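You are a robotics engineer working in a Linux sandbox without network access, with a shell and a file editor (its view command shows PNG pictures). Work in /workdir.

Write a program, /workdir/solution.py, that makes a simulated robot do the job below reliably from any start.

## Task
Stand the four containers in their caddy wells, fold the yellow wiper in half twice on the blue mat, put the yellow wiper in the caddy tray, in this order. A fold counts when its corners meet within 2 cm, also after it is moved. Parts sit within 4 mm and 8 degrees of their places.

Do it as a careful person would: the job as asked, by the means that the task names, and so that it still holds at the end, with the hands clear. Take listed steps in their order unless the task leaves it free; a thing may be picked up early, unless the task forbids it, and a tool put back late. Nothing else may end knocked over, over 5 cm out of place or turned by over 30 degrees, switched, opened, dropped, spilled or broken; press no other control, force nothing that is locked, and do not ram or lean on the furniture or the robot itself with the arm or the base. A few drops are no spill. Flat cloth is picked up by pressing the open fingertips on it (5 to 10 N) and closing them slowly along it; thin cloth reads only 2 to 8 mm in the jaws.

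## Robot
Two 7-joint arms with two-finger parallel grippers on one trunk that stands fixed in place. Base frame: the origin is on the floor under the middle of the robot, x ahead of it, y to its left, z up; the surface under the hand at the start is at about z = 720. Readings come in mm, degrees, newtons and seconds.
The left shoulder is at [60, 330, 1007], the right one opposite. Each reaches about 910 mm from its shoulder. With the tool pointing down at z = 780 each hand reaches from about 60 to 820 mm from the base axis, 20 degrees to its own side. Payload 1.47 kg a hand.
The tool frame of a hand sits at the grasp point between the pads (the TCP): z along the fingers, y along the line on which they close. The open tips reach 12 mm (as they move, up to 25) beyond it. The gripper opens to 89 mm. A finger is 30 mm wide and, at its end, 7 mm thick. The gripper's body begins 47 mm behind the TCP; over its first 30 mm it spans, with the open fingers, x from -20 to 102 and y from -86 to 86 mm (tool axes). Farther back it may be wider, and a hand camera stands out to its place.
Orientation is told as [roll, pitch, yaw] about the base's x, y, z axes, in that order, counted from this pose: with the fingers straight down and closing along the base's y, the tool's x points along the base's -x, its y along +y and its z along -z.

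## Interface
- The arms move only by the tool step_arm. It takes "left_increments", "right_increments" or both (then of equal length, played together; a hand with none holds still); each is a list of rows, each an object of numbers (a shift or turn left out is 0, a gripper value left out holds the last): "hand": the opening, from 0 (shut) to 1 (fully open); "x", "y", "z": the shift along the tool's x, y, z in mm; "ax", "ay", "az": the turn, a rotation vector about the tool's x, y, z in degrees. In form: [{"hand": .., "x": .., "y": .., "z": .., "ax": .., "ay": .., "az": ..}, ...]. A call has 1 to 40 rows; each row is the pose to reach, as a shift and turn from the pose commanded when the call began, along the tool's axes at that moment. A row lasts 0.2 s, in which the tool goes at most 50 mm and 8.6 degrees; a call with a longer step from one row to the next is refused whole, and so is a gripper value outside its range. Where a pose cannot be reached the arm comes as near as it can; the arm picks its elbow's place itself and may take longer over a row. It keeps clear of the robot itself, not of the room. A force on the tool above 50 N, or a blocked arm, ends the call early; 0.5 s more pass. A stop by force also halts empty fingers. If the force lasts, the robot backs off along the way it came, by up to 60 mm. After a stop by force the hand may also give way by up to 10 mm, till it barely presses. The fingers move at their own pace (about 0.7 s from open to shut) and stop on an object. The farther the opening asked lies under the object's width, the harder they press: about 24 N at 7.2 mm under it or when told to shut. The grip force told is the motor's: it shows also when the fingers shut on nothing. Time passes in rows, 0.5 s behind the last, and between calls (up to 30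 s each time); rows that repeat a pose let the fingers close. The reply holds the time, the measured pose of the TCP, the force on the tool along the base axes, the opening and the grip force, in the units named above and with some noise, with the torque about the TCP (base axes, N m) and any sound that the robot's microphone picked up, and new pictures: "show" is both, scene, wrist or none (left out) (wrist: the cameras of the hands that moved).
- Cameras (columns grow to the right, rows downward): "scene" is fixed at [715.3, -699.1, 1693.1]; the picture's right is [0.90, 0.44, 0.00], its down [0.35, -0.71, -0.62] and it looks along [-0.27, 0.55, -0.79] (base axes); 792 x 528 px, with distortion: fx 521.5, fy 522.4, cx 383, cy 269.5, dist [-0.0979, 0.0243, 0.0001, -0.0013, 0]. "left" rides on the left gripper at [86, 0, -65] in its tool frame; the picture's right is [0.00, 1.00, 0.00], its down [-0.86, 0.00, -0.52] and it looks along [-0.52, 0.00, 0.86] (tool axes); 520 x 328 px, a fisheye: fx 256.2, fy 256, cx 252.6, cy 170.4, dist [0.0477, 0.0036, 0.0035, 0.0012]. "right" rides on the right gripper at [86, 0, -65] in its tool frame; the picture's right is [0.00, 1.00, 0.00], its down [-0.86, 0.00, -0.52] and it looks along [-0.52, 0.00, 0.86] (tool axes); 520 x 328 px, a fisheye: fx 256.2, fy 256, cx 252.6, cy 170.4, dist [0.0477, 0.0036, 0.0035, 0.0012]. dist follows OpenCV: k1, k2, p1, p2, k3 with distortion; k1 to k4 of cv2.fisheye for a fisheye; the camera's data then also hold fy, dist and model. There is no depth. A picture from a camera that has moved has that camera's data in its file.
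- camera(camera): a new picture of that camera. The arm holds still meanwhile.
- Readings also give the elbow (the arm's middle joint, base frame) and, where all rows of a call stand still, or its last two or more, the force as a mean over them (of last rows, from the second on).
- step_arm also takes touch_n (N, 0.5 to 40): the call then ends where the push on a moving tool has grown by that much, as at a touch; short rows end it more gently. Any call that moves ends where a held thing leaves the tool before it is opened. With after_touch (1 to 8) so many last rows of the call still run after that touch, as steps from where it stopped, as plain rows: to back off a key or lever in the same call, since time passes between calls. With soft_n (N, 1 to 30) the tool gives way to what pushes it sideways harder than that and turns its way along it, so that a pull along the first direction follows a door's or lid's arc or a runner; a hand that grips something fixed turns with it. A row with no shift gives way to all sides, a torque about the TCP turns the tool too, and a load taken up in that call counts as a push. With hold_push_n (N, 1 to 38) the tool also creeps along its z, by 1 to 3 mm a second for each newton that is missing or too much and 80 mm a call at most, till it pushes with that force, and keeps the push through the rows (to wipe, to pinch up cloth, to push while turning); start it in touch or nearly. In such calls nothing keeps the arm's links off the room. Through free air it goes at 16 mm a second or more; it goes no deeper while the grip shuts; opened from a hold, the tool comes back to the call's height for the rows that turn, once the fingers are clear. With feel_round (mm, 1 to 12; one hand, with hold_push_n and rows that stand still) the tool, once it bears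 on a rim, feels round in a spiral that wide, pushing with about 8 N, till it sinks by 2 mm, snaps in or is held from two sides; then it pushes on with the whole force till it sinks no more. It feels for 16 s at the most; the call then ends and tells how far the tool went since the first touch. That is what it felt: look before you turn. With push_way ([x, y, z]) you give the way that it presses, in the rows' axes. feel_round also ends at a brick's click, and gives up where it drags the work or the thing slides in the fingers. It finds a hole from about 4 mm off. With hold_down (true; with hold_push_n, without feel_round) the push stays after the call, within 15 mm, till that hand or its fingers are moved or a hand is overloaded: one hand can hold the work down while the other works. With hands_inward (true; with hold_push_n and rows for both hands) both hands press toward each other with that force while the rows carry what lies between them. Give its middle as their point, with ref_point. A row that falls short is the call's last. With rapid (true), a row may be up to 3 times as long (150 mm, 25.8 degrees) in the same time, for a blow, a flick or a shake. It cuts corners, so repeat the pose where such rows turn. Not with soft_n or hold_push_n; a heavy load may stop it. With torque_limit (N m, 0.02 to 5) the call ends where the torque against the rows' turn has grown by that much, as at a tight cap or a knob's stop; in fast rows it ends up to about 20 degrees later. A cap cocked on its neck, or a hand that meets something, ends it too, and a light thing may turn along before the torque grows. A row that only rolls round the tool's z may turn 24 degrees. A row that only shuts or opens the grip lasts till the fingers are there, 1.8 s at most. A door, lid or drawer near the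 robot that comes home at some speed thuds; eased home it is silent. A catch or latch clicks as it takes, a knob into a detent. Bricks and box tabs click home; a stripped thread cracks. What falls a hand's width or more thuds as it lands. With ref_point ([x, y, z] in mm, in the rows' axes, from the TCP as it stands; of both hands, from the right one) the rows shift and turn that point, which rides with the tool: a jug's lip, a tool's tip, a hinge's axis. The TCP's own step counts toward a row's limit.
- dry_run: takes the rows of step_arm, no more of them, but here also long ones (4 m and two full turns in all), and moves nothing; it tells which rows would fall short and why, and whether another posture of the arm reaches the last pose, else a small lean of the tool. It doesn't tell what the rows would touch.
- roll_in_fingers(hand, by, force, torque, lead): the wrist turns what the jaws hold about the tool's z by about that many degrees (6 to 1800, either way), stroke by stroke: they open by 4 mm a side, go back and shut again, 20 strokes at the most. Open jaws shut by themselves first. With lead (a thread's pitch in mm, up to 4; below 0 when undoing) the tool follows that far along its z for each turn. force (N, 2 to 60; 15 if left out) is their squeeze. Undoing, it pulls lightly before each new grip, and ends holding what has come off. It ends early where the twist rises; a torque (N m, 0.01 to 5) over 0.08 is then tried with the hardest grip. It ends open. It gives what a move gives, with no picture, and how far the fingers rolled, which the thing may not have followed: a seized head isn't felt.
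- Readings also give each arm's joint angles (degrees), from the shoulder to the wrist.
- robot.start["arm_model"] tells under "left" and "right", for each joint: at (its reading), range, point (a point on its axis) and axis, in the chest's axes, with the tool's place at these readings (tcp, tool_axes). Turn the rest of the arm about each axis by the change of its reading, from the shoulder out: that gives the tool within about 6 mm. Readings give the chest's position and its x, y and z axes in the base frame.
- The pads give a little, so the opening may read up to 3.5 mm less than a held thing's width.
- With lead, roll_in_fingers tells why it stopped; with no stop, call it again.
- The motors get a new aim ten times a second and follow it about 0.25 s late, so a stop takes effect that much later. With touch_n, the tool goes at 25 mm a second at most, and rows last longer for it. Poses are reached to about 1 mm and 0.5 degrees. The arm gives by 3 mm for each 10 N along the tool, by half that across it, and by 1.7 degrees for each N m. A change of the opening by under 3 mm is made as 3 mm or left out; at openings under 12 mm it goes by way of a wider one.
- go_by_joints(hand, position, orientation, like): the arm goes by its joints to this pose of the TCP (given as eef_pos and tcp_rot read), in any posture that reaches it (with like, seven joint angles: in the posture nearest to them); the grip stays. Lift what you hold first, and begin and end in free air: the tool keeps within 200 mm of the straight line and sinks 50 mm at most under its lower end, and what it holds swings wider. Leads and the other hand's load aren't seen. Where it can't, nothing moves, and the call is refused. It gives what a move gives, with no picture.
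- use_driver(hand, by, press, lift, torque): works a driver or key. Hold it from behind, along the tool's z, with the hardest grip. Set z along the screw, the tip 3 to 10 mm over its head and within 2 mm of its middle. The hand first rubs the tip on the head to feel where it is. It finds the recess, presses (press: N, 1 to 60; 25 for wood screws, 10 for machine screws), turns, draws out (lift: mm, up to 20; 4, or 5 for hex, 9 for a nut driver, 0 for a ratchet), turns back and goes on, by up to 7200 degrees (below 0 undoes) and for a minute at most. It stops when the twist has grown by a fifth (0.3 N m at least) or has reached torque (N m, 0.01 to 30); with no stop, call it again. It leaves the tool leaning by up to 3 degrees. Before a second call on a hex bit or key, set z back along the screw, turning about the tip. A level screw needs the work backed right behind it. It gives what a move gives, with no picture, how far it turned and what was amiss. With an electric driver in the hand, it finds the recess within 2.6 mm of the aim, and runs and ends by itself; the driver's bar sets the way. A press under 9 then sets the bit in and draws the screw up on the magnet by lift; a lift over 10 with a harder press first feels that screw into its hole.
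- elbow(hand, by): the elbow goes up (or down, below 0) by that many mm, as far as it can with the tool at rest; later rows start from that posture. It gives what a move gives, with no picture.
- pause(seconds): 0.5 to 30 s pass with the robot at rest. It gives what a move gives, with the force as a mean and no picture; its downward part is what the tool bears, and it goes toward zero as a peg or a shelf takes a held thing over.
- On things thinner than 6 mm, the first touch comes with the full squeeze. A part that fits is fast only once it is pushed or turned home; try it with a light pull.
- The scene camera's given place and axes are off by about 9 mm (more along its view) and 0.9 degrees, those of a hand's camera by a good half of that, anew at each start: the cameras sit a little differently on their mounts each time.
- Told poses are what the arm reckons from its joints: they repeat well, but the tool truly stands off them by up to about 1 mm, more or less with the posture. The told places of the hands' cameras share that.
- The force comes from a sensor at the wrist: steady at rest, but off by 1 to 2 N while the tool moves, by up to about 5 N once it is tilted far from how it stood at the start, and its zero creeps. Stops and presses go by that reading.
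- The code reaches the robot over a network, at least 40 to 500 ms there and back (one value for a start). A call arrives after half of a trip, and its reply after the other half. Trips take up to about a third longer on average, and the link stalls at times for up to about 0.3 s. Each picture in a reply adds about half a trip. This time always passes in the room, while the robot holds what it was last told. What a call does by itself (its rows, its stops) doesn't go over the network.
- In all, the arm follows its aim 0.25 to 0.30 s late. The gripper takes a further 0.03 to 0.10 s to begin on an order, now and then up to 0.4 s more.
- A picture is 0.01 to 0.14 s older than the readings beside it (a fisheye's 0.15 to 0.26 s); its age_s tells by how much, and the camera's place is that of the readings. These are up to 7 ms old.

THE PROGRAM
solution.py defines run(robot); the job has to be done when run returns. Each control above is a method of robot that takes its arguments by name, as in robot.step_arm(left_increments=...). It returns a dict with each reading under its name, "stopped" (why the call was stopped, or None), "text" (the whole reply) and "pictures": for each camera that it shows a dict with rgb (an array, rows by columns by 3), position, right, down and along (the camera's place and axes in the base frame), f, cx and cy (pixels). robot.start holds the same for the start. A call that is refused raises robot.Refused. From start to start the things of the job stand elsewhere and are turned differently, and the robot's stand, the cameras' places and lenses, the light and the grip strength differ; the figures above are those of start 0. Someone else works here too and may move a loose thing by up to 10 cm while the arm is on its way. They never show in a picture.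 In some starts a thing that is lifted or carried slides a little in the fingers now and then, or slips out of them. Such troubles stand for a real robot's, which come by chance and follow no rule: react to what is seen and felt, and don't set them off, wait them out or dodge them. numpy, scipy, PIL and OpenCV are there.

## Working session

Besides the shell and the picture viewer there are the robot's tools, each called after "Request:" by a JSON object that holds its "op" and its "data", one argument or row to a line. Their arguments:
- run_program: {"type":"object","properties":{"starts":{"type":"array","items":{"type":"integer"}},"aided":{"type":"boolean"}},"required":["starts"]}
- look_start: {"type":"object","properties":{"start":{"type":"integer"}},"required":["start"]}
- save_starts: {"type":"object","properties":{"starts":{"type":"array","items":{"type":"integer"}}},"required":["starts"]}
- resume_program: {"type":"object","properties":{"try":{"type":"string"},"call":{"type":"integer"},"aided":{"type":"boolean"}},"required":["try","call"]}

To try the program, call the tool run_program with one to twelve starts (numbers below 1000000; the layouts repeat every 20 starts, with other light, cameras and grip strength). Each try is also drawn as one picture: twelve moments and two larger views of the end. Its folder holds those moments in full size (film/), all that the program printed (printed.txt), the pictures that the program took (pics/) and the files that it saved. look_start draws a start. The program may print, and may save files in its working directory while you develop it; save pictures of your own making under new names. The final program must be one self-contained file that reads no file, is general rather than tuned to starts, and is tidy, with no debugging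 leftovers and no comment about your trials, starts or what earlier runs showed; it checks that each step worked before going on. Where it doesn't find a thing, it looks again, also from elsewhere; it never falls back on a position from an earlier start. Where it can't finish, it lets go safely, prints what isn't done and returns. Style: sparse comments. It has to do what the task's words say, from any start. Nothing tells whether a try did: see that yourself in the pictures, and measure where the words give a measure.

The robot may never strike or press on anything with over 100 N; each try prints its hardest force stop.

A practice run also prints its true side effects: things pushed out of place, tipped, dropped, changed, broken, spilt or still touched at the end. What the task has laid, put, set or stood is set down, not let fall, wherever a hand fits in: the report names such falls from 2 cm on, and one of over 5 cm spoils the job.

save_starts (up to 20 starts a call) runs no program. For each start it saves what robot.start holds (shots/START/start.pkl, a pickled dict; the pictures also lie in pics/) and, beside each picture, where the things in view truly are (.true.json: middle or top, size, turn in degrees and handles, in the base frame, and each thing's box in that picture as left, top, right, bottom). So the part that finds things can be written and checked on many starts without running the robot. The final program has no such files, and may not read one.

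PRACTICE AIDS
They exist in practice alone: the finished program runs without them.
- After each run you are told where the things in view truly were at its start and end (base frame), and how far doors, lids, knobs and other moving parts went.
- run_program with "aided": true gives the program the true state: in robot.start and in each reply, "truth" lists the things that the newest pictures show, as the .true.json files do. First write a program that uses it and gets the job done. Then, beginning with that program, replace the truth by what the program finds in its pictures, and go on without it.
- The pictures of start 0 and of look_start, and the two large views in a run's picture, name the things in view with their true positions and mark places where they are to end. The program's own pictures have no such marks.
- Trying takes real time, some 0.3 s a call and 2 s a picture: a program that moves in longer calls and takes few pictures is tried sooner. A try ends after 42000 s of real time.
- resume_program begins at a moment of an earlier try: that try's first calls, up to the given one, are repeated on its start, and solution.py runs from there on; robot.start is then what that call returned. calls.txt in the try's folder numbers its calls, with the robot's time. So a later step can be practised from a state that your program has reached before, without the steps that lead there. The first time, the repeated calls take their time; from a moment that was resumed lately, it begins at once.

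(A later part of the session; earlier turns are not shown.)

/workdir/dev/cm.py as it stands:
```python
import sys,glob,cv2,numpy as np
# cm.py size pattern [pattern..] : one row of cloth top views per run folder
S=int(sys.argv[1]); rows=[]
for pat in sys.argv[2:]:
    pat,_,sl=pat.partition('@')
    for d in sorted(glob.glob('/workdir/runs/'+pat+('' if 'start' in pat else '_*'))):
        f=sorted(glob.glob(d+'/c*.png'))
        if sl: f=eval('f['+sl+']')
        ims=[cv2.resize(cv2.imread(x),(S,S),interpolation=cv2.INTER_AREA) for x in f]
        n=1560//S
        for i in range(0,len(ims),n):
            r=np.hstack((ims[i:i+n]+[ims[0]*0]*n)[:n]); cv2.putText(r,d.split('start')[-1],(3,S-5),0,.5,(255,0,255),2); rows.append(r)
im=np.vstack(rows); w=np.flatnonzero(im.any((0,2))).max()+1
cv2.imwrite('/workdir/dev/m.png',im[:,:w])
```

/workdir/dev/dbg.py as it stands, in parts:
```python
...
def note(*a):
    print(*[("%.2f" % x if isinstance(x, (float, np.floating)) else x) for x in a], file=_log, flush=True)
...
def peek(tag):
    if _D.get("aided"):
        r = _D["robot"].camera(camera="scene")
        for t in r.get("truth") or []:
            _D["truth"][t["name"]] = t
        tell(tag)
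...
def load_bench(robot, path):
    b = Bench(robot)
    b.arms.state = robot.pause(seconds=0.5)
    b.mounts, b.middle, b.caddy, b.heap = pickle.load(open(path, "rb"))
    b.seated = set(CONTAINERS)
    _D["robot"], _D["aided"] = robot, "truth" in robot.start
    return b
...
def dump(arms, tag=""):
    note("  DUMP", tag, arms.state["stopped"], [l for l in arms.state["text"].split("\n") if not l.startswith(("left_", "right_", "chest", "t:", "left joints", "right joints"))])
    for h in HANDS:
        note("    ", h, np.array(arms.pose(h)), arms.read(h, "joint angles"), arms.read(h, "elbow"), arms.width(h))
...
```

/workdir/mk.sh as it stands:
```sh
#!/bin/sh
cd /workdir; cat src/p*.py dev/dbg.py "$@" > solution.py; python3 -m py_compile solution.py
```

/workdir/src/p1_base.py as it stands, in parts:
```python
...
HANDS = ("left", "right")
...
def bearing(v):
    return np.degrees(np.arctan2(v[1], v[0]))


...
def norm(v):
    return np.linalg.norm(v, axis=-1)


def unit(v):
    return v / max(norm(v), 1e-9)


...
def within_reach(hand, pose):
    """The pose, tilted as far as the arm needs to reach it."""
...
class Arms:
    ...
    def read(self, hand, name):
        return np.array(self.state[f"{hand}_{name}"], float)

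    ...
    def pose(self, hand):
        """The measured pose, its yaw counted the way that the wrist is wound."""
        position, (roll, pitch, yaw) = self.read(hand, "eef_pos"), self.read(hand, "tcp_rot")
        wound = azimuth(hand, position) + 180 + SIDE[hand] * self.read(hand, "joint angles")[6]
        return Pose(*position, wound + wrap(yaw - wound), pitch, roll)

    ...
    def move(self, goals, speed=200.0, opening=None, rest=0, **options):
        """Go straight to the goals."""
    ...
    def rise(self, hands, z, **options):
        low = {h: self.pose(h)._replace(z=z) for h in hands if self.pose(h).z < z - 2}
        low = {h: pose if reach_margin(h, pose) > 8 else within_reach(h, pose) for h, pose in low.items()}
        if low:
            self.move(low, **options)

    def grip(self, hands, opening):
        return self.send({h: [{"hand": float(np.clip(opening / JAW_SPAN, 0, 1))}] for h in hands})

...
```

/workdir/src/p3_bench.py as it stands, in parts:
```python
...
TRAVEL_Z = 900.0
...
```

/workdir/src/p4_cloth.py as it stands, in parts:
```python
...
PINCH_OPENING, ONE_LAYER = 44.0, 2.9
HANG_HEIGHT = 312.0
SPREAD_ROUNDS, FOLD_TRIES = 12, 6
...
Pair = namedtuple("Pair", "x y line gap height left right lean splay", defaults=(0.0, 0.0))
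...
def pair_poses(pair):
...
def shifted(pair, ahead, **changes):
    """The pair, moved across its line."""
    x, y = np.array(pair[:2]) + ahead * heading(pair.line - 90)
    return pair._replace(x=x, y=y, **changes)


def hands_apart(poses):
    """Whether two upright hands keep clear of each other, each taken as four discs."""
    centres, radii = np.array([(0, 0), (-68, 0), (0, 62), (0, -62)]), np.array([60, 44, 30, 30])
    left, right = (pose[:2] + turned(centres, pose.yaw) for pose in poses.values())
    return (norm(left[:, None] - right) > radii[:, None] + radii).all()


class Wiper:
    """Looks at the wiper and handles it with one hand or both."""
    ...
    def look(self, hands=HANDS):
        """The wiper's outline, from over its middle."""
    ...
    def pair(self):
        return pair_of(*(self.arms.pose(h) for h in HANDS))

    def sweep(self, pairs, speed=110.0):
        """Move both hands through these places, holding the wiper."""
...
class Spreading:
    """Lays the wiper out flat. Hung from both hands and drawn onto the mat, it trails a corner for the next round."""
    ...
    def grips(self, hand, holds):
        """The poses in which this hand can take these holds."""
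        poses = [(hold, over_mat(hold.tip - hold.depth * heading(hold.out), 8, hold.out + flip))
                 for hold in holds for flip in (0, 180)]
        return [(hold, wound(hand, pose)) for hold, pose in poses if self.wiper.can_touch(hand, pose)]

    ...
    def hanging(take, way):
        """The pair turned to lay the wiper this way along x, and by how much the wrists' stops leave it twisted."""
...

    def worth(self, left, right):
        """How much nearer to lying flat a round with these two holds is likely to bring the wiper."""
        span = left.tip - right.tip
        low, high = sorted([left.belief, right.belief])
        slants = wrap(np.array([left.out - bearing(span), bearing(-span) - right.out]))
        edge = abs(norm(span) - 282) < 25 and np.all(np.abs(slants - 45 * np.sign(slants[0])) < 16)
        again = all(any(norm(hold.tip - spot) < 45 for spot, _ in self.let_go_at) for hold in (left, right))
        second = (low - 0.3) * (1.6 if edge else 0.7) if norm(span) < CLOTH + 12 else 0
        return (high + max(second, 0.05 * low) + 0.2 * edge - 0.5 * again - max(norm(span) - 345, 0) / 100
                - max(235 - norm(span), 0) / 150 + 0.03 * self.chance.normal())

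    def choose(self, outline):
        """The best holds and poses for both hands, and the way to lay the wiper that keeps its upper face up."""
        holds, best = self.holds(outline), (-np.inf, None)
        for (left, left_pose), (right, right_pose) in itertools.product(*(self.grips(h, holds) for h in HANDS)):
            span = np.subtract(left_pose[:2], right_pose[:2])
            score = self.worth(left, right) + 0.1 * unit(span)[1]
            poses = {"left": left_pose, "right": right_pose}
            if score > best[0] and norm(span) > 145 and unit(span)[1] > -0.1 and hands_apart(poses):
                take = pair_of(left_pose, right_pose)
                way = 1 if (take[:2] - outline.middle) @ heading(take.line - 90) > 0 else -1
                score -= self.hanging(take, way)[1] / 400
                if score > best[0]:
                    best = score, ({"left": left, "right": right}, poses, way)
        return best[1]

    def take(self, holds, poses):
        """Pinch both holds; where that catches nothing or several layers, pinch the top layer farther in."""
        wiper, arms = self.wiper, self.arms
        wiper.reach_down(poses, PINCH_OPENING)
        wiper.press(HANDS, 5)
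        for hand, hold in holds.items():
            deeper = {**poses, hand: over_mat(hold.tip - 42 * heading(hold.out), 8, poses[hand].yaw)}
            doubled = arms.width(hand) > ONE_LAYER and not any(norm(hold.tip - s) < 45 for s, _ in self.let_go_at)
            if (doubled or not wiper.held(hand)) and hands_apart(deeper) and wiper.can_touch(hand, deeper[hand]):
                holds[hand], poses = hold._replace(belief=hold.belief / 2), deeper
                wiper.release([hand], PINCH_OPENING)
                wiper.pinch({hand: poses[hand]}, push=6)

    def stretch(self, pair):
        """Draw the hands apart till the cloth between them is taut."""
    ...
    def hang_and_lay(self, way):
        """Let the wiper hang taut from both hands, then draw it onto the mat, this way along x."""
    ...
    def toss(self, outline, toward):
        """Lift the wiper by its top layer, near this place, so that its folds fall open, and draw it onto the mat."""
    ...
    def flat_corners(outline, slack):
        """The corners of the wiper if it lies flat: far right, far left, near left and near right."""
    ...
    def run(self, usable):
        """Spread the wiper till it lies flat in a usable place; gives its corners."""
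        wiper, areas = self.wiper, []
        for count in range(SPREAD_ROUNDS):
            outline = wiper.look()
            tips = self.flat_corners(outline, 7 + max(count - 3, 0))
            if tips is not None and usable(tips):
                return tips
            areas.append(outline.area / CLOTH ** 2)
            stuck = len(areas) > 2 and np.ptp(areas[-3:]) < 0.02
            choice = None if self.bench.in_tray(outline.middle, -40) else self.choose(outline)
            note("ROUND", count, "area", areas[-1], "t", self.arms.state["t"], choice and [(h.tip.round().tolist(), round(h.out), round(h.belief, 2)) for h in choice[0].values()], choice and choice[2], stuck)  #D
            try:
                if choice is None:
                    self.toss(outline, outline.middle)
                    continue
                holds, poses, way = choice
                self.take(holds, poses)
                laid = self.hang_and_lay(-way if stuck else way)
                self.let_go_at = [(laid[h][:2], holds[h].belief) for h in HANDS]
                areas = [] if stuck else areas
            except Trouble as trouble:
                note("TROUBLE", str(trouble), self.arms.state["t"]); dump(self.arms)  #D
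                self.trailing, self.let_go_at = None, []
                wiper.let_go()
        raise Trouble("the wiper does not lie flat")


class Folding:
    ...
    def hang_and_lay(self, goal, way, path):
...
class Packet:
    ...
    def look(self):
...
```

View /workdir/dev/m.png

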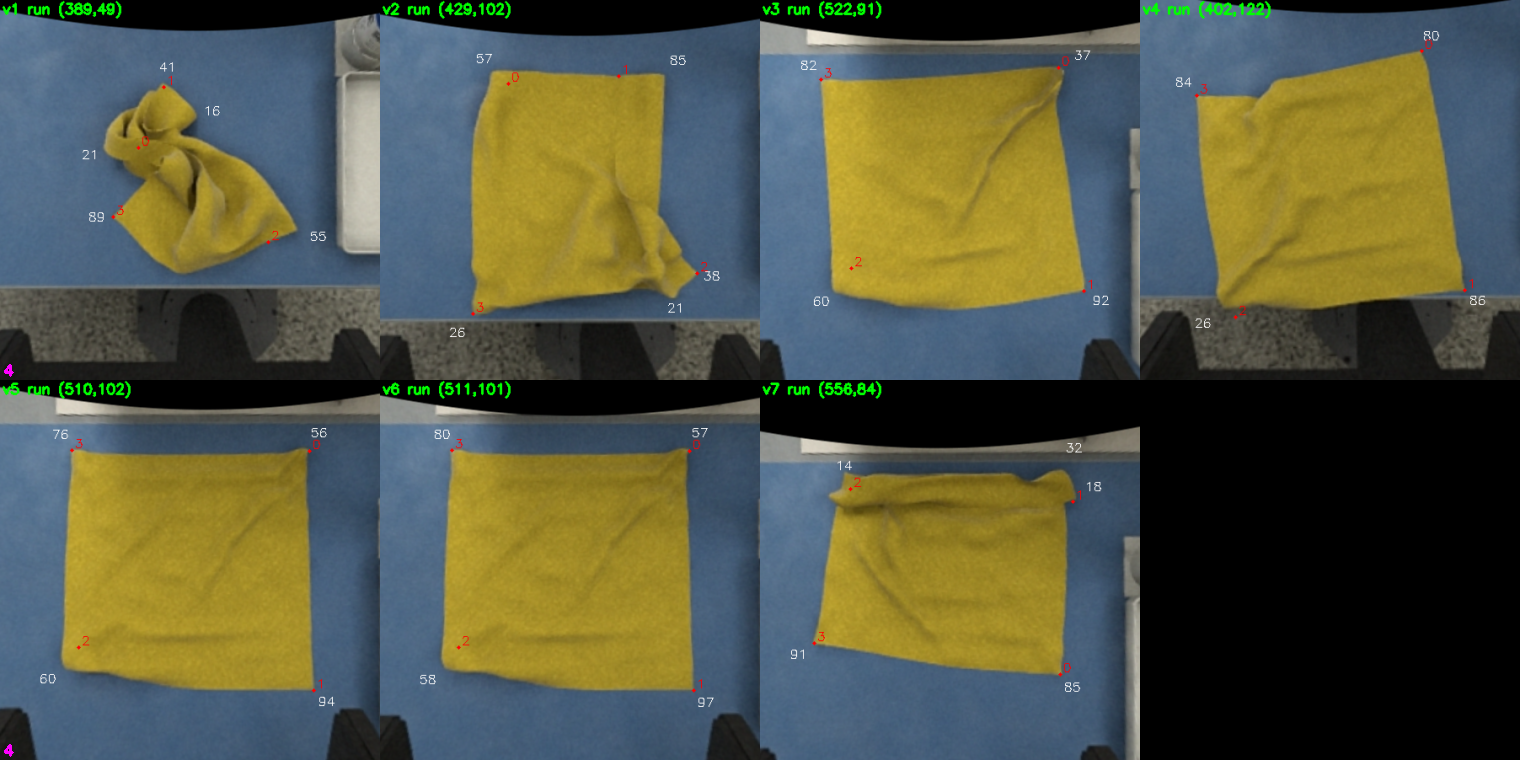

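```bash
cd /workdir && ls runs/099_start4/pics | head -60; python3 - <<'E'
import cv2,glob,numpy as np
f=sorted(glob.glob('/workdir/runs/099_start4/pics/*scene*.png'))
print(f)
ims=[cv2.resize(cv2.imread(x)[60:300,330:590],None,fx=2,fy=2,interpolation=cv2.INTER_CUBIC) for x in f[-6:]]
cv2.imwrite('/workdir/dev/m.png',np.vstack([np.hstack(ims[:3]),np.hstack(ims[3:6])]))
E
```

```text
166_right.json
166_right.png
170_right.json
170_right.png
181_scene.json
181_scene.png
189_right.json
189_right.png
199_scene.json
199_scene.png
205_right.json
205_right.png
224_scene.json
224_scene.png
230_right.json
230_right.png
240_scene.json
240_scene.png
246_right.json
246_right.png
255_right.json
255_right.png
272_scene.json
272_scene.png
280_right.json
280_right.png
290_scene.json
290_scene.png
['/workdir/runs/099_start4/pics/181_scene.png', '/workdir/runs/099_start4/pics/199_scene.png', '/workdir/runs/099_start4/pics/224_scene.png', '/workdir/runs/099_start4/pics/240_scene.png', '/workdir/runs/099_start4/pics/272_scene.png', '/workdir/runs/099_start4/pics/290_scene.png']
```

View /workdir/dev/m.png

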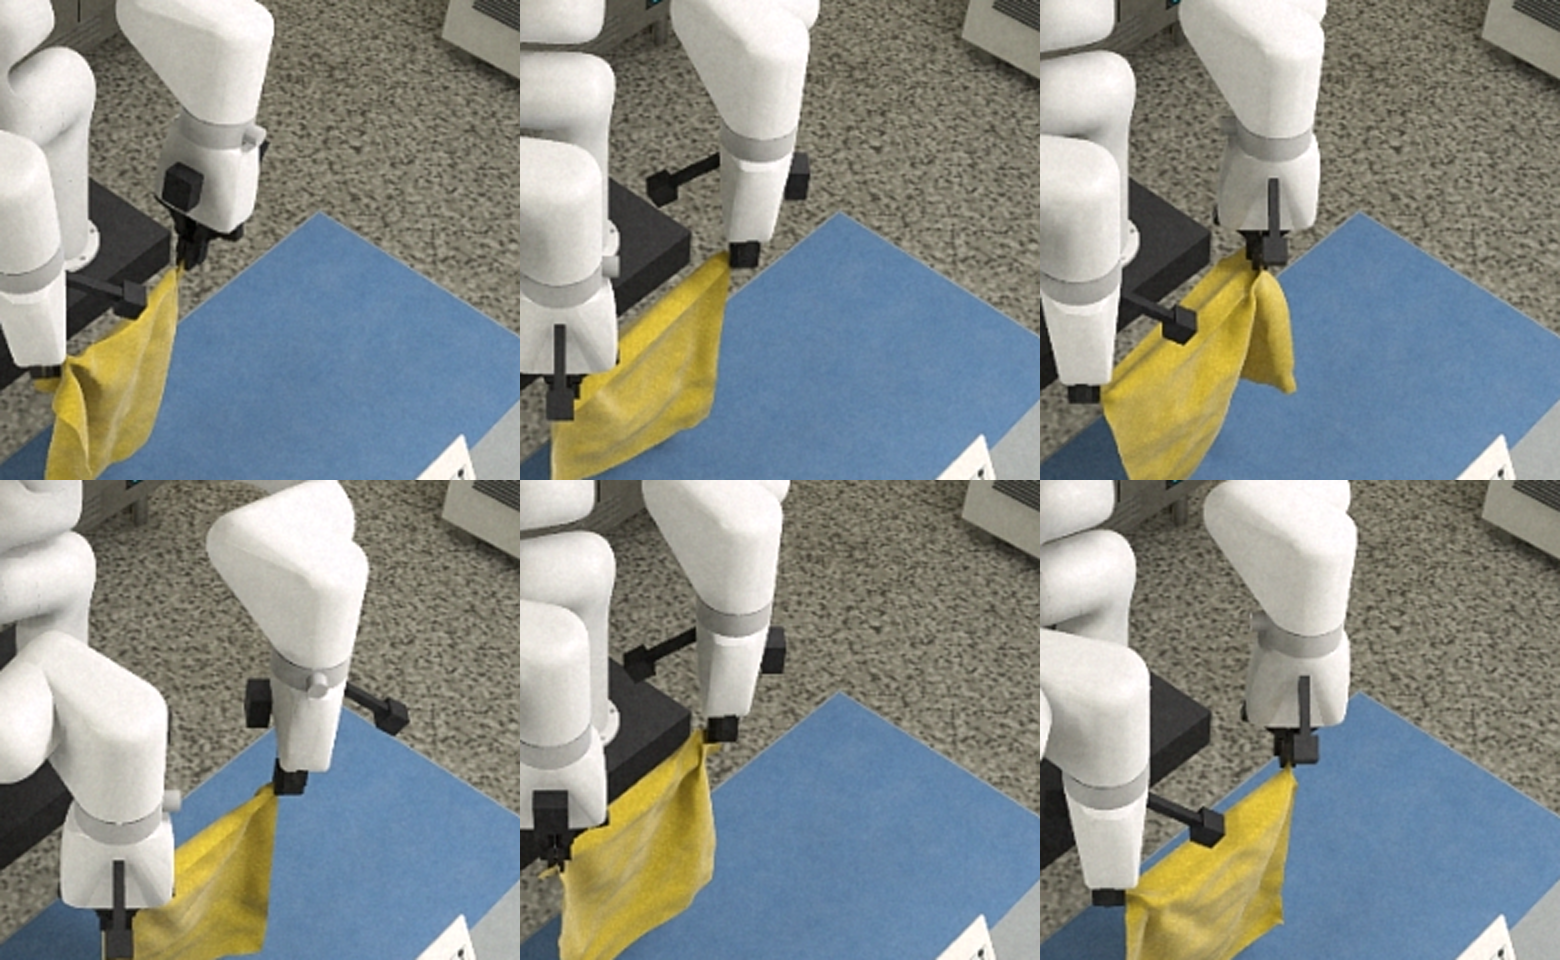

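```bash
cd /workdir && grep -h "T hang\|T hung" runs/044_*/log.txt runs/022_*/log.txt | cut -c1-200 | head -70; sed -n 1,200p dev/p4_old.py | grep -n "class Spreading" 
```

```text
  T hang [[509,184,984],[479,-4,944],[521,8,943],[487,184,923]] d [195,44,180,65,181,189] 0.15
  T hang [[431,106,817],[468,-119,913],[449,-43,942],[446,216,1015]] d [247,84,269,227,195,351] 0.12
  T hang [[362,131,831],[367,-106,923],[350,-35,923],[349,214,1030]] d [254,73,271,216,190,338] 0.16
  T hang [[426,-161,1016],[407,-84,990],[405,122,1018],[417,55,866]] d [83,208,167,263,284,187] 0.20
  T hang [[425,74,1036],[460,178,824],[417,-97,795],[445,-111,1024]] d [239,280,231,186,296,352] 0.15
  T hang [[320,178,817],[324,145,1015],[320,-146,1017],[326,-106,786]] d [201,291,235,286,381,340] 0.12
  T hang [[493,150,1017],[492,135,783],[482,-156,785],[497,-138,1007]] d [234,291,223,288,384,353] 0.08
  T hang [[323,151,783],[324,147,1016],[322,-151,1017],[318,-135,790]] d [233,298,228,286,382,361] 0.08
  T hang [[510,145,1018],[505,122,785],[496,-170,799],[517,-138,1027]] d [234,292,231,283,384,355] 0.09
  T hang [[533,-147,1028],[533,140,1024],[454,141,816],[529,-113,793]] d [287,222,266,237,366,343] 0.14
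  T hang [[530,-150,1018],[526,144,1017],[448,130,802],[535,-121,791]] d [294,229,266,229,363,348] 0.11
  T hang [[530,-146,1018],[528,145,1017],[523,174,807],[528,-104,792]] d [291,212,278,230,383,336] 0.09
  T hang [[528,-147,1018],[526,146,1016],[505,173,810],[521,-98,798]] d [293,209,272,225,382,327] 0.13
  T hang [[528,-147,1018],[525,147,1015],[513,172,807],[524,-102,798]] d [294,210,274,225,383,330] 0.11
  T hang [[418,71,875],[473,139,977],[412,-87,878],[429,-176,949]] d [134,254,115,258,158,319] 0.15
  T hang [[427,148,1008],[446,109,799],[429,-170,837],[435,-118,1000]] d [213,282,171,266,361,303] 0.12
  T hang [[474,147,789],[478,147,1018],[475,-148,1017],[468,-131,788]] d [229,295,230,278,373,361] 0.07
  T hang [[522,145,787],[519,147,1015],[522,-149,1018],[520,-134,789]] d [228,296,229,279,374,361] 0.07
  T hang [[518,117,788],[513,148,1015],[508,-144,1040],[497,-159,828]] d [229,293,213,280,363,360] 0.09
  T hang [[349,100,816],[330,143,1057],[329,-141,1046],[315,-164,883]] d [246,284,165,274,334,353] 0.12
  T hang [[351,161,830],[329,146,1044],[328,-139,1054],[331,-123,816]] d [216,285,239,285,375,353] 0.10
  T hang [[484,150,1021],[468,138,783],[445,-144,804],[476,-143,1017]] d [239,284,215,293,367,366] 0.09
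  T hang [[520,175,1013],[536,-4,857],[532,-190,1025],[554,-6,872]] d [238,251,240,232,365,24] 0.17
  T hang [[476,36,846],[426,-140,920],[433,-51,876],[416,108,1018]] d [197,100,214,196,102,267] 0.18
  T hang [[379,2,841],[375,-184,1003],[371,-48,891],[337,163,1011]] d [247,176,245,238,71,349] 0.20
  T hang [[446,150,1015],[451,-150,1017],[453,-137,777],[450,141,778]] d [300,240,278,237,373,377] 0.06
  T hang [[524,151,1015],[528,-148,1017],[525,-138,776],[526,145,777]] d [299,241,283,238,375,379] 0.07
  T hang [[524,150,1016],[527,-148,1017],[523,-140,778],[528,145,777]] d [298,239,285,239,375,379] 0.07
  T hang [[521,146,777],[515,-148,778],[525,-148,1016],[524,152,1015]] d [294,238,300,238,379,382] 0.05
  T hang [[465,112,1048],[456,65,864],[474,-167,1019],[482,-38,915]] d [190,280,166,201,281,118] 0.18
  T hang [[498,175,1067],[483,-27,944],[495,-171,1015],[482,41,869]] d [237,161,258,240,350,101] 0.15
  T hang [[370,149,781],[388,-123,781],[382,-135,1019],[381,95,1022]] d [273,238,230,247,371,325] 0.09
  T hang [[507,150,1018],[502,-149,1016],[498,-149,778],[507,136,778]] d [299,238,285,240,384,371] 0.07
  T hang [[316,151,781],[332,-140,778],[319,-148,1018],[319,148,1021]] d [291,240,296,240,382,377] 0.08
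  T hang [[505,148,1017],[506,-150,1017],[497,-149,780],[502,141,781]] d [298,237,290,236,380,375] 0.06
  T hang [[326,159,792],[333,-135,780],[324,-151,1015],[324,146,1017]] d [294,236,297,225,382,368] 0.09
  T hang [[511,151,1016],[510,-149,1015],[504,-149,778],[505,145,780]] d [300,237,294,236,383,376] 0.07
  T hang [[323,150,780],[329,-144,777],[326,-150,1016],[325,148,1017]] d [294,239,298,237,382,378] 0.08
  T hang [[513,150,1015],[513,-146,1016],[508,-149,777],[512,145,779]] d [296,239,294,236,382,375] 0.06
  T hang [[482,146,779],[493,-145,779],[501,-150,1021],[505,149,1015]] d [291,242,299,237,383,377] 0.06
  T hang [[415,151,786],[428,-118,788],[434,-131,1018],[431,99,1020]] d [269,230,230,240,366,318] 0.07
  T hang [[524,153,1015],[521,-147,1014],[528,-145,777],[529,136,778]] d [300,237,281,238,381,369] 0.05
  T hang [[337,151,782],[334,-142,778],[330,-145,1018],[325,147,1023]] d [293,240,292,241,379,379] 0.10
  T hang [[522,147,1016],[522,-148,1014],[519,-147,776],[521,144,779]] d [295,238,291,237,380,375] 0.07
  T hang [[504,146,781],[505,-144,785],[521,-151,1022],[525,149,1015]] d [290,238,300,235,383,373] 0.06
  T hang [[335,149,1016],[331,-150,1016],[334,-145,781],[338,145,777]] d [299,235,290,239,376,380] 0.05
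  T hang [[395,134,841],[421,-100,923],[382,-19,900],[366,155,1020]] d [249,93,212,183,164,278] 0.18
  T hang [[417,200,1023],[420,-97,1016],[424,-84,778],[411,195,777]] d [297,238,279,246,375,377] 0.06
  T hang [[323,201,784],[334,-92,778],[326,-97,1015],[326,203,1015]] d [293,237,300,231,377,378] 0.05
  T hang [[515,203,1026],[521,-96,1017],[519,-92,778],[514,198,778]] d [299,239,290,248,385,379] 0.06
  T hang [[327,199,783],[333,-94,779],[328,-97,1018],[325,201,1015]] d [293,239,298,232,378,378] 0.06
  T hang [[514,203,1022],[518,-96,1016],[513,-94,776],[512,201,777]] d [299,240,295,245,386,381] 0.06
  T hang [[462,-103,1015],[456,66,821],[488,179,982],[483,69,889]] d [257,199,144,214,285,73] 0.16
  T hang [[478,-64,1014],[491,149,1023],[434,121,785],[500,-59,781]] d [214,246,192,234,298,319] 0.07
  T hang [[478,-64,1014],[491,149,1023],[434,121,785],[500,-59,781]] d [214,246,192,234,298,319] 0.07
  T hang [[522,-59,938],[523,-129,890],[523,120,801],[530,207,1018]] d [85,264,234,278,225,360] 0.13
  T hang [[523,-50,930],[525,-117,905],[512,117,808],[530,209,1019]] d [72,254,231,274,207,345] 0.15
  T hang [[471,-91,783],[487,-87,1029],[483,200,1015],[475,197,778]] d [247,287,237,288,372,379] 0.06
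  T hang [[333,-99,1017],[352,-94,784],[342,198,778],[335,200,1015]] d [234,292,237,299,381,374] 0.05
  T hang [[523,-96,779],[533,-96,1022],[528,200,1016],[524,199,778]] d [243,296,238,295,379,383] 0.08
  T hang [[522,-100,1014],[527,-94,783],[512,197,779],[526,200,1015]] d [231,291,236,300,379,375] 0.05
  T hang [[410, -210, 992], [404, -150, 1017], [417, 128, 978], [432, -1, 886]] sides [65, 281, 159, 235] diag [338, 200] 0.15 wall 552
  T hang [[522, -107, 779], [500, -154, 1018], [510, 142, 1028], [536, 158, 842]] sides [245, 296, 188, 273] diag [352, 360] 0.10 wall 1562
  T hang [[526, -149, 1017], [523, -146, 780], [511, 147, 784], [531, 149, 1018]] sides [237, 293, 235, 298] diag [377, 379] 0.08 wall 1738
  T hang [[496, -149, 779], [484, -149, 1017], [480, 147, 1022], [496, 143, 778]] sides [238, 296, 245, 292] diag [383, 378] 0.07 wall 1865
  T hang [[420, -49, 1016], [453, 225, 976], [458, 240, 912], [412, 53, 819]] sides [279, 66, 214, 222] diag [309, 236] 0.17 wall 805
  T hang [[440, 250, 1014], [443, -50, 1016], [455, -45, 777], [441, 239, 779]] sides [300, 239, 284, 235] diag [379, 374] 0.05 wall 561
  T hang [[450, -52, 777], [443, -48, 1016], [448, 252, 1015], [455, 239, 777]] sides [239, 300, 238, 291] diag [386, 374] 0.06 wall 742
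  T hang [[435, -210, 979], [472, -70, 890], [468, 171, 980], [464, 46, 861]] sides [170, 257, 173, 283] diag [382, 120] 0.12 wall 570
  T hang [[428, -145, 1000], [443, -141, 795], [422, 138, 782], [435, 152, 1015]] sides [206, 280, 234, 297] diag [357, 366] 0.07 wall 746
132:class Spreading:
```

```bash
cd /workdir && awk '/class Spreading/,/class Folding/' dev/p4_old.py
```

```text
class Spreading:
    """Lays the wiper out flat: one hand finds a corner, the other a neighbouring one, and both draw it onto the mat."""

    def __init__(self, wiper):
        self.wiper, self.arms, self.bench = wiper, wiper.arms, wiper.bench
        self.lay_yaws = itertools.cycle(LAY_YAWS)
        self.last_held = None
        self.last_area, self.stuck = 0.0, 0

    def stretch(self, pair):
        """Draw the hands apart till the cloth between them is taut."""
        def pull():
            return (self.arms.read("right", "force") - self.arms.read("left", "force"))[:2] @ heading(pair.line) / 2
        slack = pull()
        while pull() - slack < 0.9 and pair.gap < 385:
            wider = pair._replace(gap=pair.gap + (12 if pair.gap < 240 or pair.gap > 290 else 6))
            self.wiper.sweep([pair, wider], 50)
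            pair = wider
        note("  stretch", pair.gap, pull(), slack)  #D
        return pair._replace(gap=pair.gap - 4)

    def hang_and_lay(self, way):
        """Let the wiper hang taut from both hands, then draw it onto the mat, this way along x."""
        wiper, arms = self.wiper, self.arms
        centre = min(self.bench.middle - 10, wiper.near_edge + 175)
        arms.move({h: arms.pose(h)._replace(z=800.0) for h in HANDS}, speed=100)
        start = wiper.pair()
        hang = Pair(np.clip(start.x, 330, 520), wiper.lane, 90, np.clip(start.gap - 4, 228, 250), 1055,
                    180 * (start.left > 90))
        wiper.sweep([start, start._replace(z=900.0, gap=hang.gap), hang], 140)
        hang = self.stretch(hang)
        peek("hang")  #D
        top = hang._replace(x=centre - way * 185, z=1030)
        low = hang._replace(x=centre + way * 105, z=775)
        wiper.sweep([hang, top, shifted(low, -way * 22), low, shifted(low, -way * 5, z=TOUCH_Z)])
        arms.send({h: [{"hand": 0.0}] * 4 for h in HANDS}, hold_push_n=3)
        rows, shares = {}, np.linspace(0, 1, 7)[1:]
        for hand in HANDS:
            here = arms.pose(hand)
            rows[hand] = arms.rows(hand, [here._replace(x=here.x + way * 26 * s) for s in shares])
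            for row, share in zip(rows[hand], shares):
                row["hand"] = float(max(0.15, 0.55 * share))
        arms.send(rows, hold_push_n=3)
        arms.rise(HANDS, 860.0)
        wiper.spot, self.last_held = np.array([centre, wiper.lane]), np.array(low[:2])

    @staticmethod
    def corner_pose(corner, toward):
        """The pinch at a corner that gathers a pleat along the edge which leads in this direction."""
        k = np.argmax(corner.legs @ toward)
        along = corner.legs[k]
        inward = heading(bearing(along) + (90, -90)[k])
        slant = corner.legs[1 - k] @ along / max(corner.legs[1 - k] @ inward, 0.4)
        spot = corner.tip + PINCH_BACK * inward + (PINCH_IN + PINCH_BACK * np.clip(slant, 0, 1)) * along
        return Pose(*spot, TOUCH_Z, bearing(along) + 180)

    def edge_pinches(self, outline):
        """The best pinches at both ends of one edge, with the way along x that their tips will point."""
        best = None
        for left, right in itertools.permutations(outline.corners()[:6], 2):
            span = left.tip - right.tip
            k = np.argmax(right.legs @ span)
            aligned = min(right.legs[k] @ unit(span), -left.legs[1 - k] @ unit(span))
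            poses = {"left": self.corner_pose(left, -span), "right": self.corner_pose(right, span)}
            score = min(left.quality, right.quality, 0.6) - max(abs(norm(span) - CLOTH) - 5, 0) / 100 - 5 * (1 - aligned)
            if score > 0.15 and norm(span) > 255 and abs(wrap(bearing(span) - 90)) < 100:
                score += 0.3 * unit(span)[1]
                if self.last_held is not None:
                    score += norm((left.tip + right.tip) / 2 - self.last_held) / 1500
                if all(self.wiper.can_pinch(h, p) for h, p in poses.items()) and (best is None or score > best[0]):
                    best = score, poses, (1, -1)[k]
        note("  edge", best and (round(best[0], 2), best[2]))  #D
        return best and best[1:]

    def take_corner(self, outline):
        """Pinch the cleanest corner with the left hand, rather not the one that it held last."""
        wiper = self.wiper
        options = [(c.quality, self.corner_pose(c, leg)) for c in outline.corners() for leg in c.legs]
        options = [(q + (0 if self.last_held is None else norm(p[:2] - self.last_held) / 600)
                    - abs(wrist_turn("left", p)) / 5000, p) for q, p in options if wiper.can_pinch("left", p)]
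        if not options:
            raise Trouble("no corner of the wiper can be taken")
        quality, pose = max(options, key=lambda o: o[0])
        note("  single", quality, np.array(pose))  #D
        wiper.make_room(["right"], min(pose.y, -100))
        wiper.pinch({"left": pose})
        self.arms.go({"left": pose._replace(z=900.0)}, speed=140)

    def draw_out(self, yaw):
        """Let the wiper hang from the left hand and draw it out to the left; gives the place of the held corner."""
        wiper = self.wiper
        x, y = min(self.bench.middle - 10, 535), max(-100, self.bench.caddy[1] + 160)
        top = Pose(min(x, 470), y + 10, 1115, yaw)
        wiper.make_room(["right"], y)
        for pose in (top, top._replace(y=y + 25, z=1085), Pose(x, y + 230, 925, yaw), Pose(x, y + 390, 790, yaw)):
            self.arms.go({"left": pose}, speed=150)
        if not wiper.held("left"):
            raise Trouble("the wiper slipped out")
        wiper.spot = np.array([x, y + 170])
        return np.array([x, y + 390])

    def neighbour(self, outline, held):
        """The pinch at a bare corner whose edge leads to the held one, with the way that its tip will point."""
        best = None
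        for corner in outline.corners():
            span = held - corner.tip
            k = np.argmax(corner.legs @ span)
            score = corner.quality - 2 * max(0.93 - corner.legs[k] @ unit(span), 0)
            pose = self.corner_pose(corner, span)
            if 170 < norm(span) < 285 and score > (best[0] if best else 0.4) and self.wiper.can_pinch("right", pose):
                best = score, pose, (1, -1)[k]
        note("  neighbour", best and (round(best[0], 2), np.array(best[1]), best[2]))  #D
        return best and best[1:]

    def by_one_corner(self, outline):
        wiper, arms = self.wiper, self.arms
        self.take_corner(outline)
        for _ in range(3 if arms.width("left") < ONE_LAYER else 1):
            held = self.draw_out(next(self.lay_yaws))
            found = self.neighbour(wiper.look("kite", ["right"]), held)
            if found:
                pose, way = found
                if norm(pose[:2] - held) < 225:
                    arms.move({"left": arms.pose("left")._replace(yaw=max(arms.pose("left").yaw, 230))})
                wiper.pinch({"right": pose})
                if arms.width("right") < ONE_LAYER:
                    return self.hang_and_lay(way)
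                wiper.release(["right"])
        arms.move({"left": arms.pose("left")._replace(z=TOUCH_Z + 2)})
        wiper.release(["left"], 49)
        self.last_held = held

    def toss(self, outline):
        """Lift the wiper by the middle of its top layer, so that its folds fall open, and draw it onto the mat."""
        wiper, arms = self.wiper, self.arms
        spots = plane_grid(outline.middle, 150, 15.0).reshape(-1, 2)
        spots = spots[outline.at(outline.depth, spots) > 22]
        spots = spots[np.argsort(norm(spots - outline.middle))]
        options = ((hand, Pose(*spot, TOUCH_Z, yaw)) for spot in spots for hand in HANDS for yaw in (180, 270, 90))
        hand, pose = next((o for o in options if wiper.can_pinch(*o)), (None, None))
        if hand is None:
            raise Trouble("the wiper cannot be taken where it lies")
        wiper.make_room([h for h in HANDS if h != hand], pose.y)
        wiper.pinch({hand: pose})
        x, way = min(self.bench.middle - 10, 520), SIDE[hand]
        arms.move({hand: within_reach(hand, pose._replace(z=1100.0))}, speed=140)
        wiper.make_room([h for h in HANDS if h != hand], wiper.lane)
        for y, z in ((-100, 1100), (-100, 1020), (150, TOUCH_Z + 10)):
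            arms.go({hand: within_reach(hand, Pose(x, wiper.lane + 50 + way * y, z, pose.yaw))}, speed=150)
        wiper.release([hand], 49)
        wiper.spot = np.array([x, wiper.lane + 50])

    def step(self, outline):
        """One round of spreading; where the last one left a hem as it was, the wiper is laid on its other face."""
        pinches = self.edge_pinches(outline)
        same = abs(outline.area - self.last_area) < 0.02 * CLOTH ** 2
        self.stuck, self.last_area = self.stuck + 1 if same else 0, outline.area
        note("  area", outline.area / CLOTH ** 2, "stuck", self.stuck, "t", self.arms.state["t"])  #D
        if self.stuck >= 3 or self.bench.in_tray(outline.points, -10).any():
            self.toss(outline)
        elif pinches and self.stuck < 2:
            self.wiper.pinch(pinches[0])
            self.hang_and_lay(-pinches[1] if self.stuck else pinches[1])
        else:
            self.by_one_corner(outline)


class Folding:
```

```bash
cd /workdir && grep -H "TROUBLE" runs/044_*/log.txt | cut -c1-110 | sed 's/runs\/044_//; s/\/log.txt//' | head -80; grep -c FLAT runs/044_*/log.txt; grep -H "FLAT" runs/044_*/log.txt | sed 's/runs\/044_//; s/\/log.txt//' | tr '\n' ' '
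```

```text
start13:TROUBLE the fingers gathered no cloth [array([534.9, 291.5, 791.1, 229.9,   0.3,  -0.
start13:TROUBLE a move ended early (out of reach) [array([534.2, 290.4, 790.5, 230. ,   0.2, 
start2:TROUBLE a move ended early (out of reach) [array([517.9, 290.5, 790.4, 270.1,   0. ,  
start2:TROUBLE a move ended early (out of reach) [array([519.7, 290. , 790.9, 229.8,  -0.5,  
start3:TROUBLE a move ended early (stopped in row 6 (right hand): the held thing left the too
start3:TROUBLE a move ended early (out of reach) [array([399.9, 426.2, 979.4, 269.8,   0.2,  
start5:TROUBLE the fingers gathered no cloth [array([471.5, 289.6, 789.5, 230. ,   0.5,   0. 
start7:TROUBLE the lens fluid vial is not where it was seen [570.  149.6 899.4  89.9  -0.2   
start7:TROUBLE the lens fluid vial is not where it was seen [571.1 149.9 899.2  90.2   0.1   
start7:TROUBLE the lens fluid vial is not where it was seen [571.2 149.4 899.2  90.1  -0.3   
start7:TROUBLE the lens fluid vial is not where it was seen [571.1 149.4 899.1  90.1   0.    
start7:TROUBLE the lens fluid vial is not where it was seen [570.9 149.6 900.2  90.    0.    
start7:TROUBLE the lens fluid vial is not where it was seen [570.8 148.7 900.9  89.9   0.    
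start7:TROUBLE the swab canister slipped [ 380.1  550.3 1019.8  180.1    0.     0. ] [342.4 2
start7:TROUBLE a move ended early (stopped in row 2 (left hand): the held thing left the tool
start7:TROUBLE the hand met something over the rinse bottle [585.8 184.6 825.4 179.8   0.1  -
start7:TROUBLE the hand met something over the rinse bottle [586.1 184.3 825.  180.1   0.    
start7:TROUBLE the hand met something over the rinse bottle [585.9 183.8 825.1 179.9   0.5   
start7:TROUBLE the hand met something over the rinse bottle [585.6 184.5 825.2 180.2   0.3   
start7:TROUBLE the hand met something over the rinse bottle [585.2 184.2 824.8 179.9  -0.1   
start7:TROUBLE the fingers gathered no cloth [array([539.8, 126.7, 760.8,  81.8,  -0.1,  -0.4
start7:TROUBLE a move ended early (out of reach) [array([399.5, 428.5, 979.5, 270. ,   0.1,  
start8:TROUBLE the duster can is not where it was seen [613.2 352.8 899.7 319.9  -0.1   0.2] 
start8:TROUBLE the duster can is not where it was seen [614.1 352.3 900.8 320.2   0.2   0.2] 
start8:TROUBLE the duster can is not where it was seen [613.9 351.5 901.7 320.1  -0.1   0.4] 
start8:TROUBLE the duster can is not where it was seen [615.2 352.2 898.  320.    0.2  -0.1] 
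start8:TROUBLE the duster can is not where it was seen [615.1 356.6 898.7 320.1   0.   -0.3] 
start8:TROUBLE the duster can is not where it was seen [614.3 353.8 901.7 320.2   0.2   0.3] 
start8:TROUBLE a move ended early (out of reach) [array([400.6, 479.6, 980.4, 225.1,  -0.1,  
start8:TROUBLE a move ended early (out of reach) [array([ 422.5,  -77.2, 1100.6,  254.5,   -0
start9:TROUBLE the lens fluid vial slipped [314.1 407.7 961.5 179.8   0.    0. ] [ 380.9 -480
start9:TROUBLE the lens fluid vial cannot be taken where it lies [439.3 300.  970.  180.1  18
start9:TROUBLE the lens fluid vial cannot be taken where it lies [439.4 299.8 970.1 180.1  18
start9:TROUBLE the lens fluid vial cannot be taken where it lies [439.5 300.8 970.1 180.1  18
start9:TROUBLE the lens fluid vial cannot be taken where it lies [439.2 299.8 971.1 180.1  18
start9:TROUBLE the lens fluid vial cannot be taken where it lies [439.2 299.8 971.1 180.1  18
start9:TROUBLE a move ended early (stopped in row 8 (right hand): the held thing left the too
start9:TROUBLE the duster can cannot be taken where it lies [604.8 117.  899.8 178.2  -0.3   
start9:TROUBLE the duster can cannot be taken where it lies [604.2 117.1 899.8 178.2   0.4  -
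start9:TROUBLE the duster can cannot be taken where it lies [608.6 123.7 899.8  91.   -0.1  -
start9:TROUBLE the duster can cannot be taken where it lies [609.  122.6 900.1  90.   -0.3   
start9:TROUBLE a move ended early (out of reach) [604.3  79.9 926.  100.  -39.9  -0.1] [ 380.
runs/044_start0/log.txt:0
runs/044_start1/log.txt:0
runs/044_start10/log.txt:0
runs/044_start11/log.txt:0
runs/044_start13/log.txt:0
runs/044_start2/log.txt:0
runs/044_start3/log.txt:1
runs/044_start5/log.txt:0
runs/044_start6/log.txt:0
runs/044_start7/log.txt:1
runs/044_start8/log.txt:1
runs/044_start9/log.txt:0
start3:FLAT 6 start7:FLAT 7 start8:FLAT 6 
```

View /workdir/runs/099_start4/pics/240_scene.png

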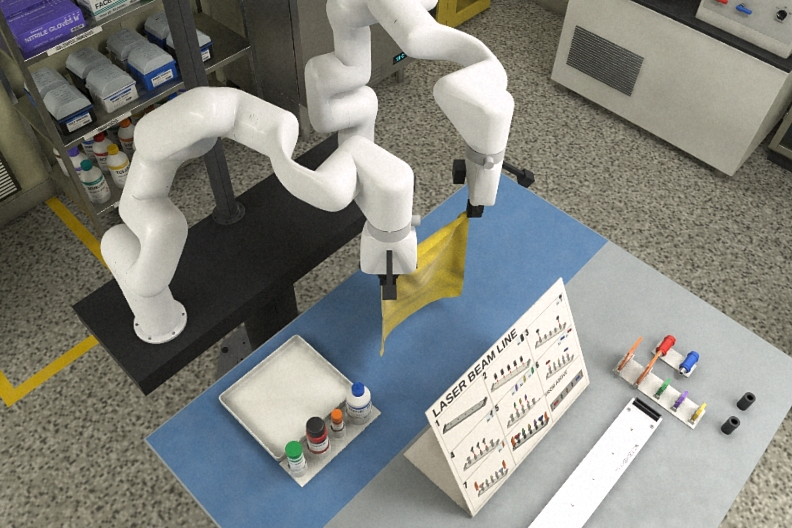

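```bash
cd /workdir && python3 - <<'E'
import re
p='src/p4_cloth.py'; s=open(p).read()
a=s.index('    @staticmethod\n    def hanging(take, way):'); b=s.index('    def worth(self')
s=s[:a]+s[b:]
a=s.index('    def choose(self, outline):'); b=s.index('    def take(self, holds')
s=s[:a]+'''    def choose(self, outline):
        """The best holds and poses for both hands."""
        holds, best = self.holds(outline), (-np.inf, None)
        for (left, left_pose), (right, right_pose) in itertools.product(*(self.grips(h, holds) for h in HANDS)):
            span = np.subtract(left_pose[:2], right_pose[:2])
            poses = {"left": left_pose, "right": right_pose}
            twist = sum(max(abs(pose.yaw - bearing(span) - 90) - 90, 0) for pose in poses.values())
            score = self.worth(left, right) + 0.1 * unit(span)[1] - twist / 400
            if score > best[0] and norm(span) > 145 and unit(span)[1] > 0.3 and hands_apart(poses):
                best = score, ({"left": left, "right": right}, poses)
        return best[1]

'''+s[b:]
a=s.index('    def hang_and_lay(self, way):'); b=s.index('    def toss(self')
s=s[:a]+'''    def hang_and_lay(self):
        """Let the wiper hang taut from both hands, then draw it onto the mat over the near edge, which wipes out hems."""
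        wiper = self.wiper
        take = wiper.pair()
        high = take._replace(x=np.clip(take.x, 400, 560), height=190, gap=take.gap - 8 * (take.gap > 240))
        hang = Pair(np.clip(wiper.near_edge + 100, 380, 480), wiper.lane, 90, high.gap, HANG_HEIGHT, 90, 90, splay=HANG_SPLAY)
        wiper.sweep([take, take._replace(height=50), high._replace(splay=12), hang], 130)
        hang = self.stretch(hang)
        peek("hang")  #D
        back = hang._replace(x=wiper.near_edge - 45, lean=-22, splay=15)
        end = back._replace(x=min(wiper.near_edge + 315, 725), height=6, left=135, right=45, lean=-20, splay=20)
        wiper.sweep([hang, back, back._replace(height=120)])
        peek("edge")  #D
        wiper.sweep([back._replace(height=120), shifted(back, 130, height=70), shifted(end, -20, height=25), end])
        self.arms.grip(HANDS, 16)
        clear = shifted(end, 30, gap=end.gap + 60)
        self.arms.move({h: within_reach(h, p) for h, p in pair_poses(clear).items()}, speed=50)
        self.arms.rise(HANDS, TRAVEL_Z)
        wiper.spot, self.trailing = np.array(shifted(end, -125)[:2]), np.array([-1, 0])
        return pair_poses(end)

'''+s[b:]
s=s.replace('''                holds, poses, way = choice
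                self.take(holds, poses)
                laid = self.hang_and_lay(-way if stuck else way)
''','''                holds, poses = choice
                self.take(holds, poses)
                laid = self.hang_and_lay()
''').replace(", choice and choice[2], stuck)",", stuck)")
s=s.replace("HANG_HEIGHT = 312.0","HANG_HEIGHT, HANG_SPLAY = 312.0, 30.0")
open(p,'w').write(s)
E
cat > dev/m4.py <<'E'
SPREAD_ROUNDS = 4
def run(robot):
    b = load_bench(robot, "/workdir/runs/022_start4/bench.pkl")
    w = Wiper(b); w.spot = np.array([510., 100.])
    try:
        Spreading(w).run(lambda tips: note("FLAT"))
    except Trouble:
        Spreading.flat_corners(w.look(), 7)
    except Exception as t:
        import traceback; note("CRASH", traceback.format_exc()[-900:]); dump(b.arms)
E
./mk.sh dev/m4.py
```

```text
(no output)
```

Request:
{"op": "resume_program", "data": {
  "try": "099_start4",
  "call": 246,
  "aided": true
}}

```text
start 4: the program ran to its end; ended at 664 s after 87 calls; force stops 0; side effects: none; picture: runs/100_start4/film.png
truly, at the start (base frame, mm): rinse bottle middle [343.0, 574.0, 790.0], turned -36.0 degrees; swab canister middle [376.0, 434.0, 773.0], turned 156.0 degrees; duster can middle [426.0, 246.0, 782.0], turned -12.0 degrees; lens fluid vial middle [636.0, 189.0, 764.0], turned 6.0 degrees; yellow wiper middle [407.0, 59.0, 734.0], its own corners [[439.0, 111.0, 721.0], [511.0, 81.0, 739.0], [327.0, -43.0, 721.0], [357.0, 141.0, 721.0]], 33% lying open; blue mat top [480.0, 70.0, 720.0], turned -90.0 degrees; caddy tray top [420.0, -240.0, 724.0], turned -90.0 degrees; wipe-down caddy middle [456.0, -240.0, 737.0], turned -90.0 degrees; laser line leaflet middle [791.0, 50.0, 853.0], turned 90.0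 degrees
truly, at the end (base frame, mm): rinse bottle middle [561.0, -158.0, 794.0], turned -37.0 degrees; swab canister middle [560.0, -335.0, 777.0], turned 156.0 degrees; duster can middle [561.0, -276.0, 786.0], turned -11.0 degrees; lens fluid vial middle [560.0, -220.0, 768.0], turned 7.0 degrees; yellow wiper middle [488.0, 118.0, 723.0], its own corners [[338.0, -13.0, 731.0], [577.0, -32.0, 735.0], [608.0, 243.0, 755.0], [364.0, 261.0, 737.0]], 86% lying open; blue mat top [480.0, 70.0, 720.0], turned -90.0 degrees; caddy tray top [420.0, -240.0, 724.0], turned -90.0 degrees
```

```bash
cd /workdir && cat runs/100_start4/log.txt | sed 's/np.float64//g' | cut -c1-260 && python3 dev/cm.py 310 100; cat > dev/sm.py <<'E'
import cv2,glob,numpy as np,sys
f=sorted(glob.glob('/workdir/runs/%s_*/pics/*scene*.png'%sys.argv[1]))
if len(sys.argv)>2: f=eval('f['+sys.argv[2]+']')
ims=[cv2.resize(cv2.imread(x)[110:400,230:540],(388,362),interpolation=cv2.INTER_CUBIC) for x in f]
while len(ims)%4: ims.append(ims[0]*0)
im=np.vstack([np.hstack(ims[i:i+4]) for i in range(0,len(ims),4)])
top=cv2.imread('/workdir/dev/m.png')
top=cv2.copyMakeBorder(top,0,0,0,max(im.shape[1]-top.shape[1],0),0)[:,:im.shape[1]]
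cv2.imwrite('/workdir/dev/m.png',np.vstack([top,im]))
E
python3 dev/sm.py 100 :4
```

```text
  SHORT stopped in row 5 (right hand): the held thing left the tool; the commanded pose is now the measured one [[409, 421, 992, 135, 0, 0], [461, -36, 1057, 225, 0, 0]] t 489.90
  T v1 run [[334,417,721],[396,332,722],[364,452,751],[421,413,932]] d [105,128,194,228,55,226] 0.20
  T v2 run [[306,420,722],[396,332,722],[380,461,721],[339,427,722]] d [126,130,53,34,85,111] 0.25
ROUND 0 area 0.23 t 496.90 None False
  press {'left': (4.3, 751.3)}
  T v3 run [[383,221,722],[531,124,727],[457,293,721],[405,376,725]] d [177,185,98,157,103,282] 0.36
  T v4 run [[383,221,722],[531,124,727],[457,293,721],[405,376,725]] d [177,185,98,157,103,282] 0.36
ROUND 1 area 0.34 t 535.90 [([409.0, 378.0], 127, (0.51)), ([484.0, 129.0], -136, (0.84))] False
  press {'left': (2.3, 746.1), 'right': (2.9, 747.1)}
  stretch 303.11 1.50 0.50
  T hang [[397,39,881],[386,-53,1017],[425,148,888],[364,254,1035]] d [165,242,191,267,113,308] 0.19
  T edge [[202,33,685],[231,-54,825],[258,151,674],[217,251,849]] d [167,256,206,273,131,306] 0.24
  T v5 run [[455,12,723],[592,-139,748],[500,102,728],[668,199,735]] d [205,259,194,284,101,347] 0.49
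  T v6 run [[455,12,723],[592,-139,748],[500,102,728],[668,199,735]] d [205,259,194,284,101,347] 0.49
  flat? [ 62.4 194.6  99.5 284.9] [210.4 283.5] 0.48
ROUND 2 area 0.48 t 582.00 [([596.0, 148.0], -229, 0.0), ([455.0, 13.0], 178, 1)] False
  press {'left': (9.3, 747.4), 'right': (2.3, 746.2)}
  stretch 191.41 13.25 11.15
  T hang [[382,-1,1042],[392,30,791],[372,240,799],[401,175,960]] d [253,211,176,195,342,223] 0.15
  T edge [[242,4,851],[263,25,718],[265,245,703],[250,171,762]] d [136,221,96,189,284,153] 0.29
TROUBLE the hands fell short 607.90
  DUMP  None []
     left [597.  192.4 752.  224.  -28.6   0.7] [ 1.7 46.4  5.6 86.5 19.6 67.  39.5] [ 307.9  318.  1170.9] 1.70
     right [594.4   3.4 752.3 135.8 -29.   -0.5] [21.6 56.   2.3 70.  27.  67.9 54. ] [ 312. -228. 1127.] 2.90
  T v7 run [[619,13,746],[372,13,722],[386,302,732],[538,173,737]] d [248,290,199,180,371,231] 0.76
  T v8 run [[619,13,746],[372,13,722],[386,302,732],[538,173,737]] d [248,290,199,180,371,231] 0.76
ROUND 3 area 0.75 t 623.90 [([386.0, 304.0], 130, (0.81)), ([371.0, 11.0], -136, (0.65))] False
  press {'left': (2.3, 745.9), 'right': (2.0, 746.0)}
  stretch 268.83 8.20 3.55
  T hang [[379,-15,769],[367,-35,1036],[365,234,1036],[384,245,786]] d [268,269,251,261,365,376] 0.11
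  T edge [[225,-27,577],[221,-34,848],[220,235,850],[223,238,585]] d [271,269,265,265,378,378] 0.10
  T v9 run [[338,-13,731],[577,-32,735],[608,243,755],[364,261,737]] d [240,277,245,275,373,362] 0.86
```

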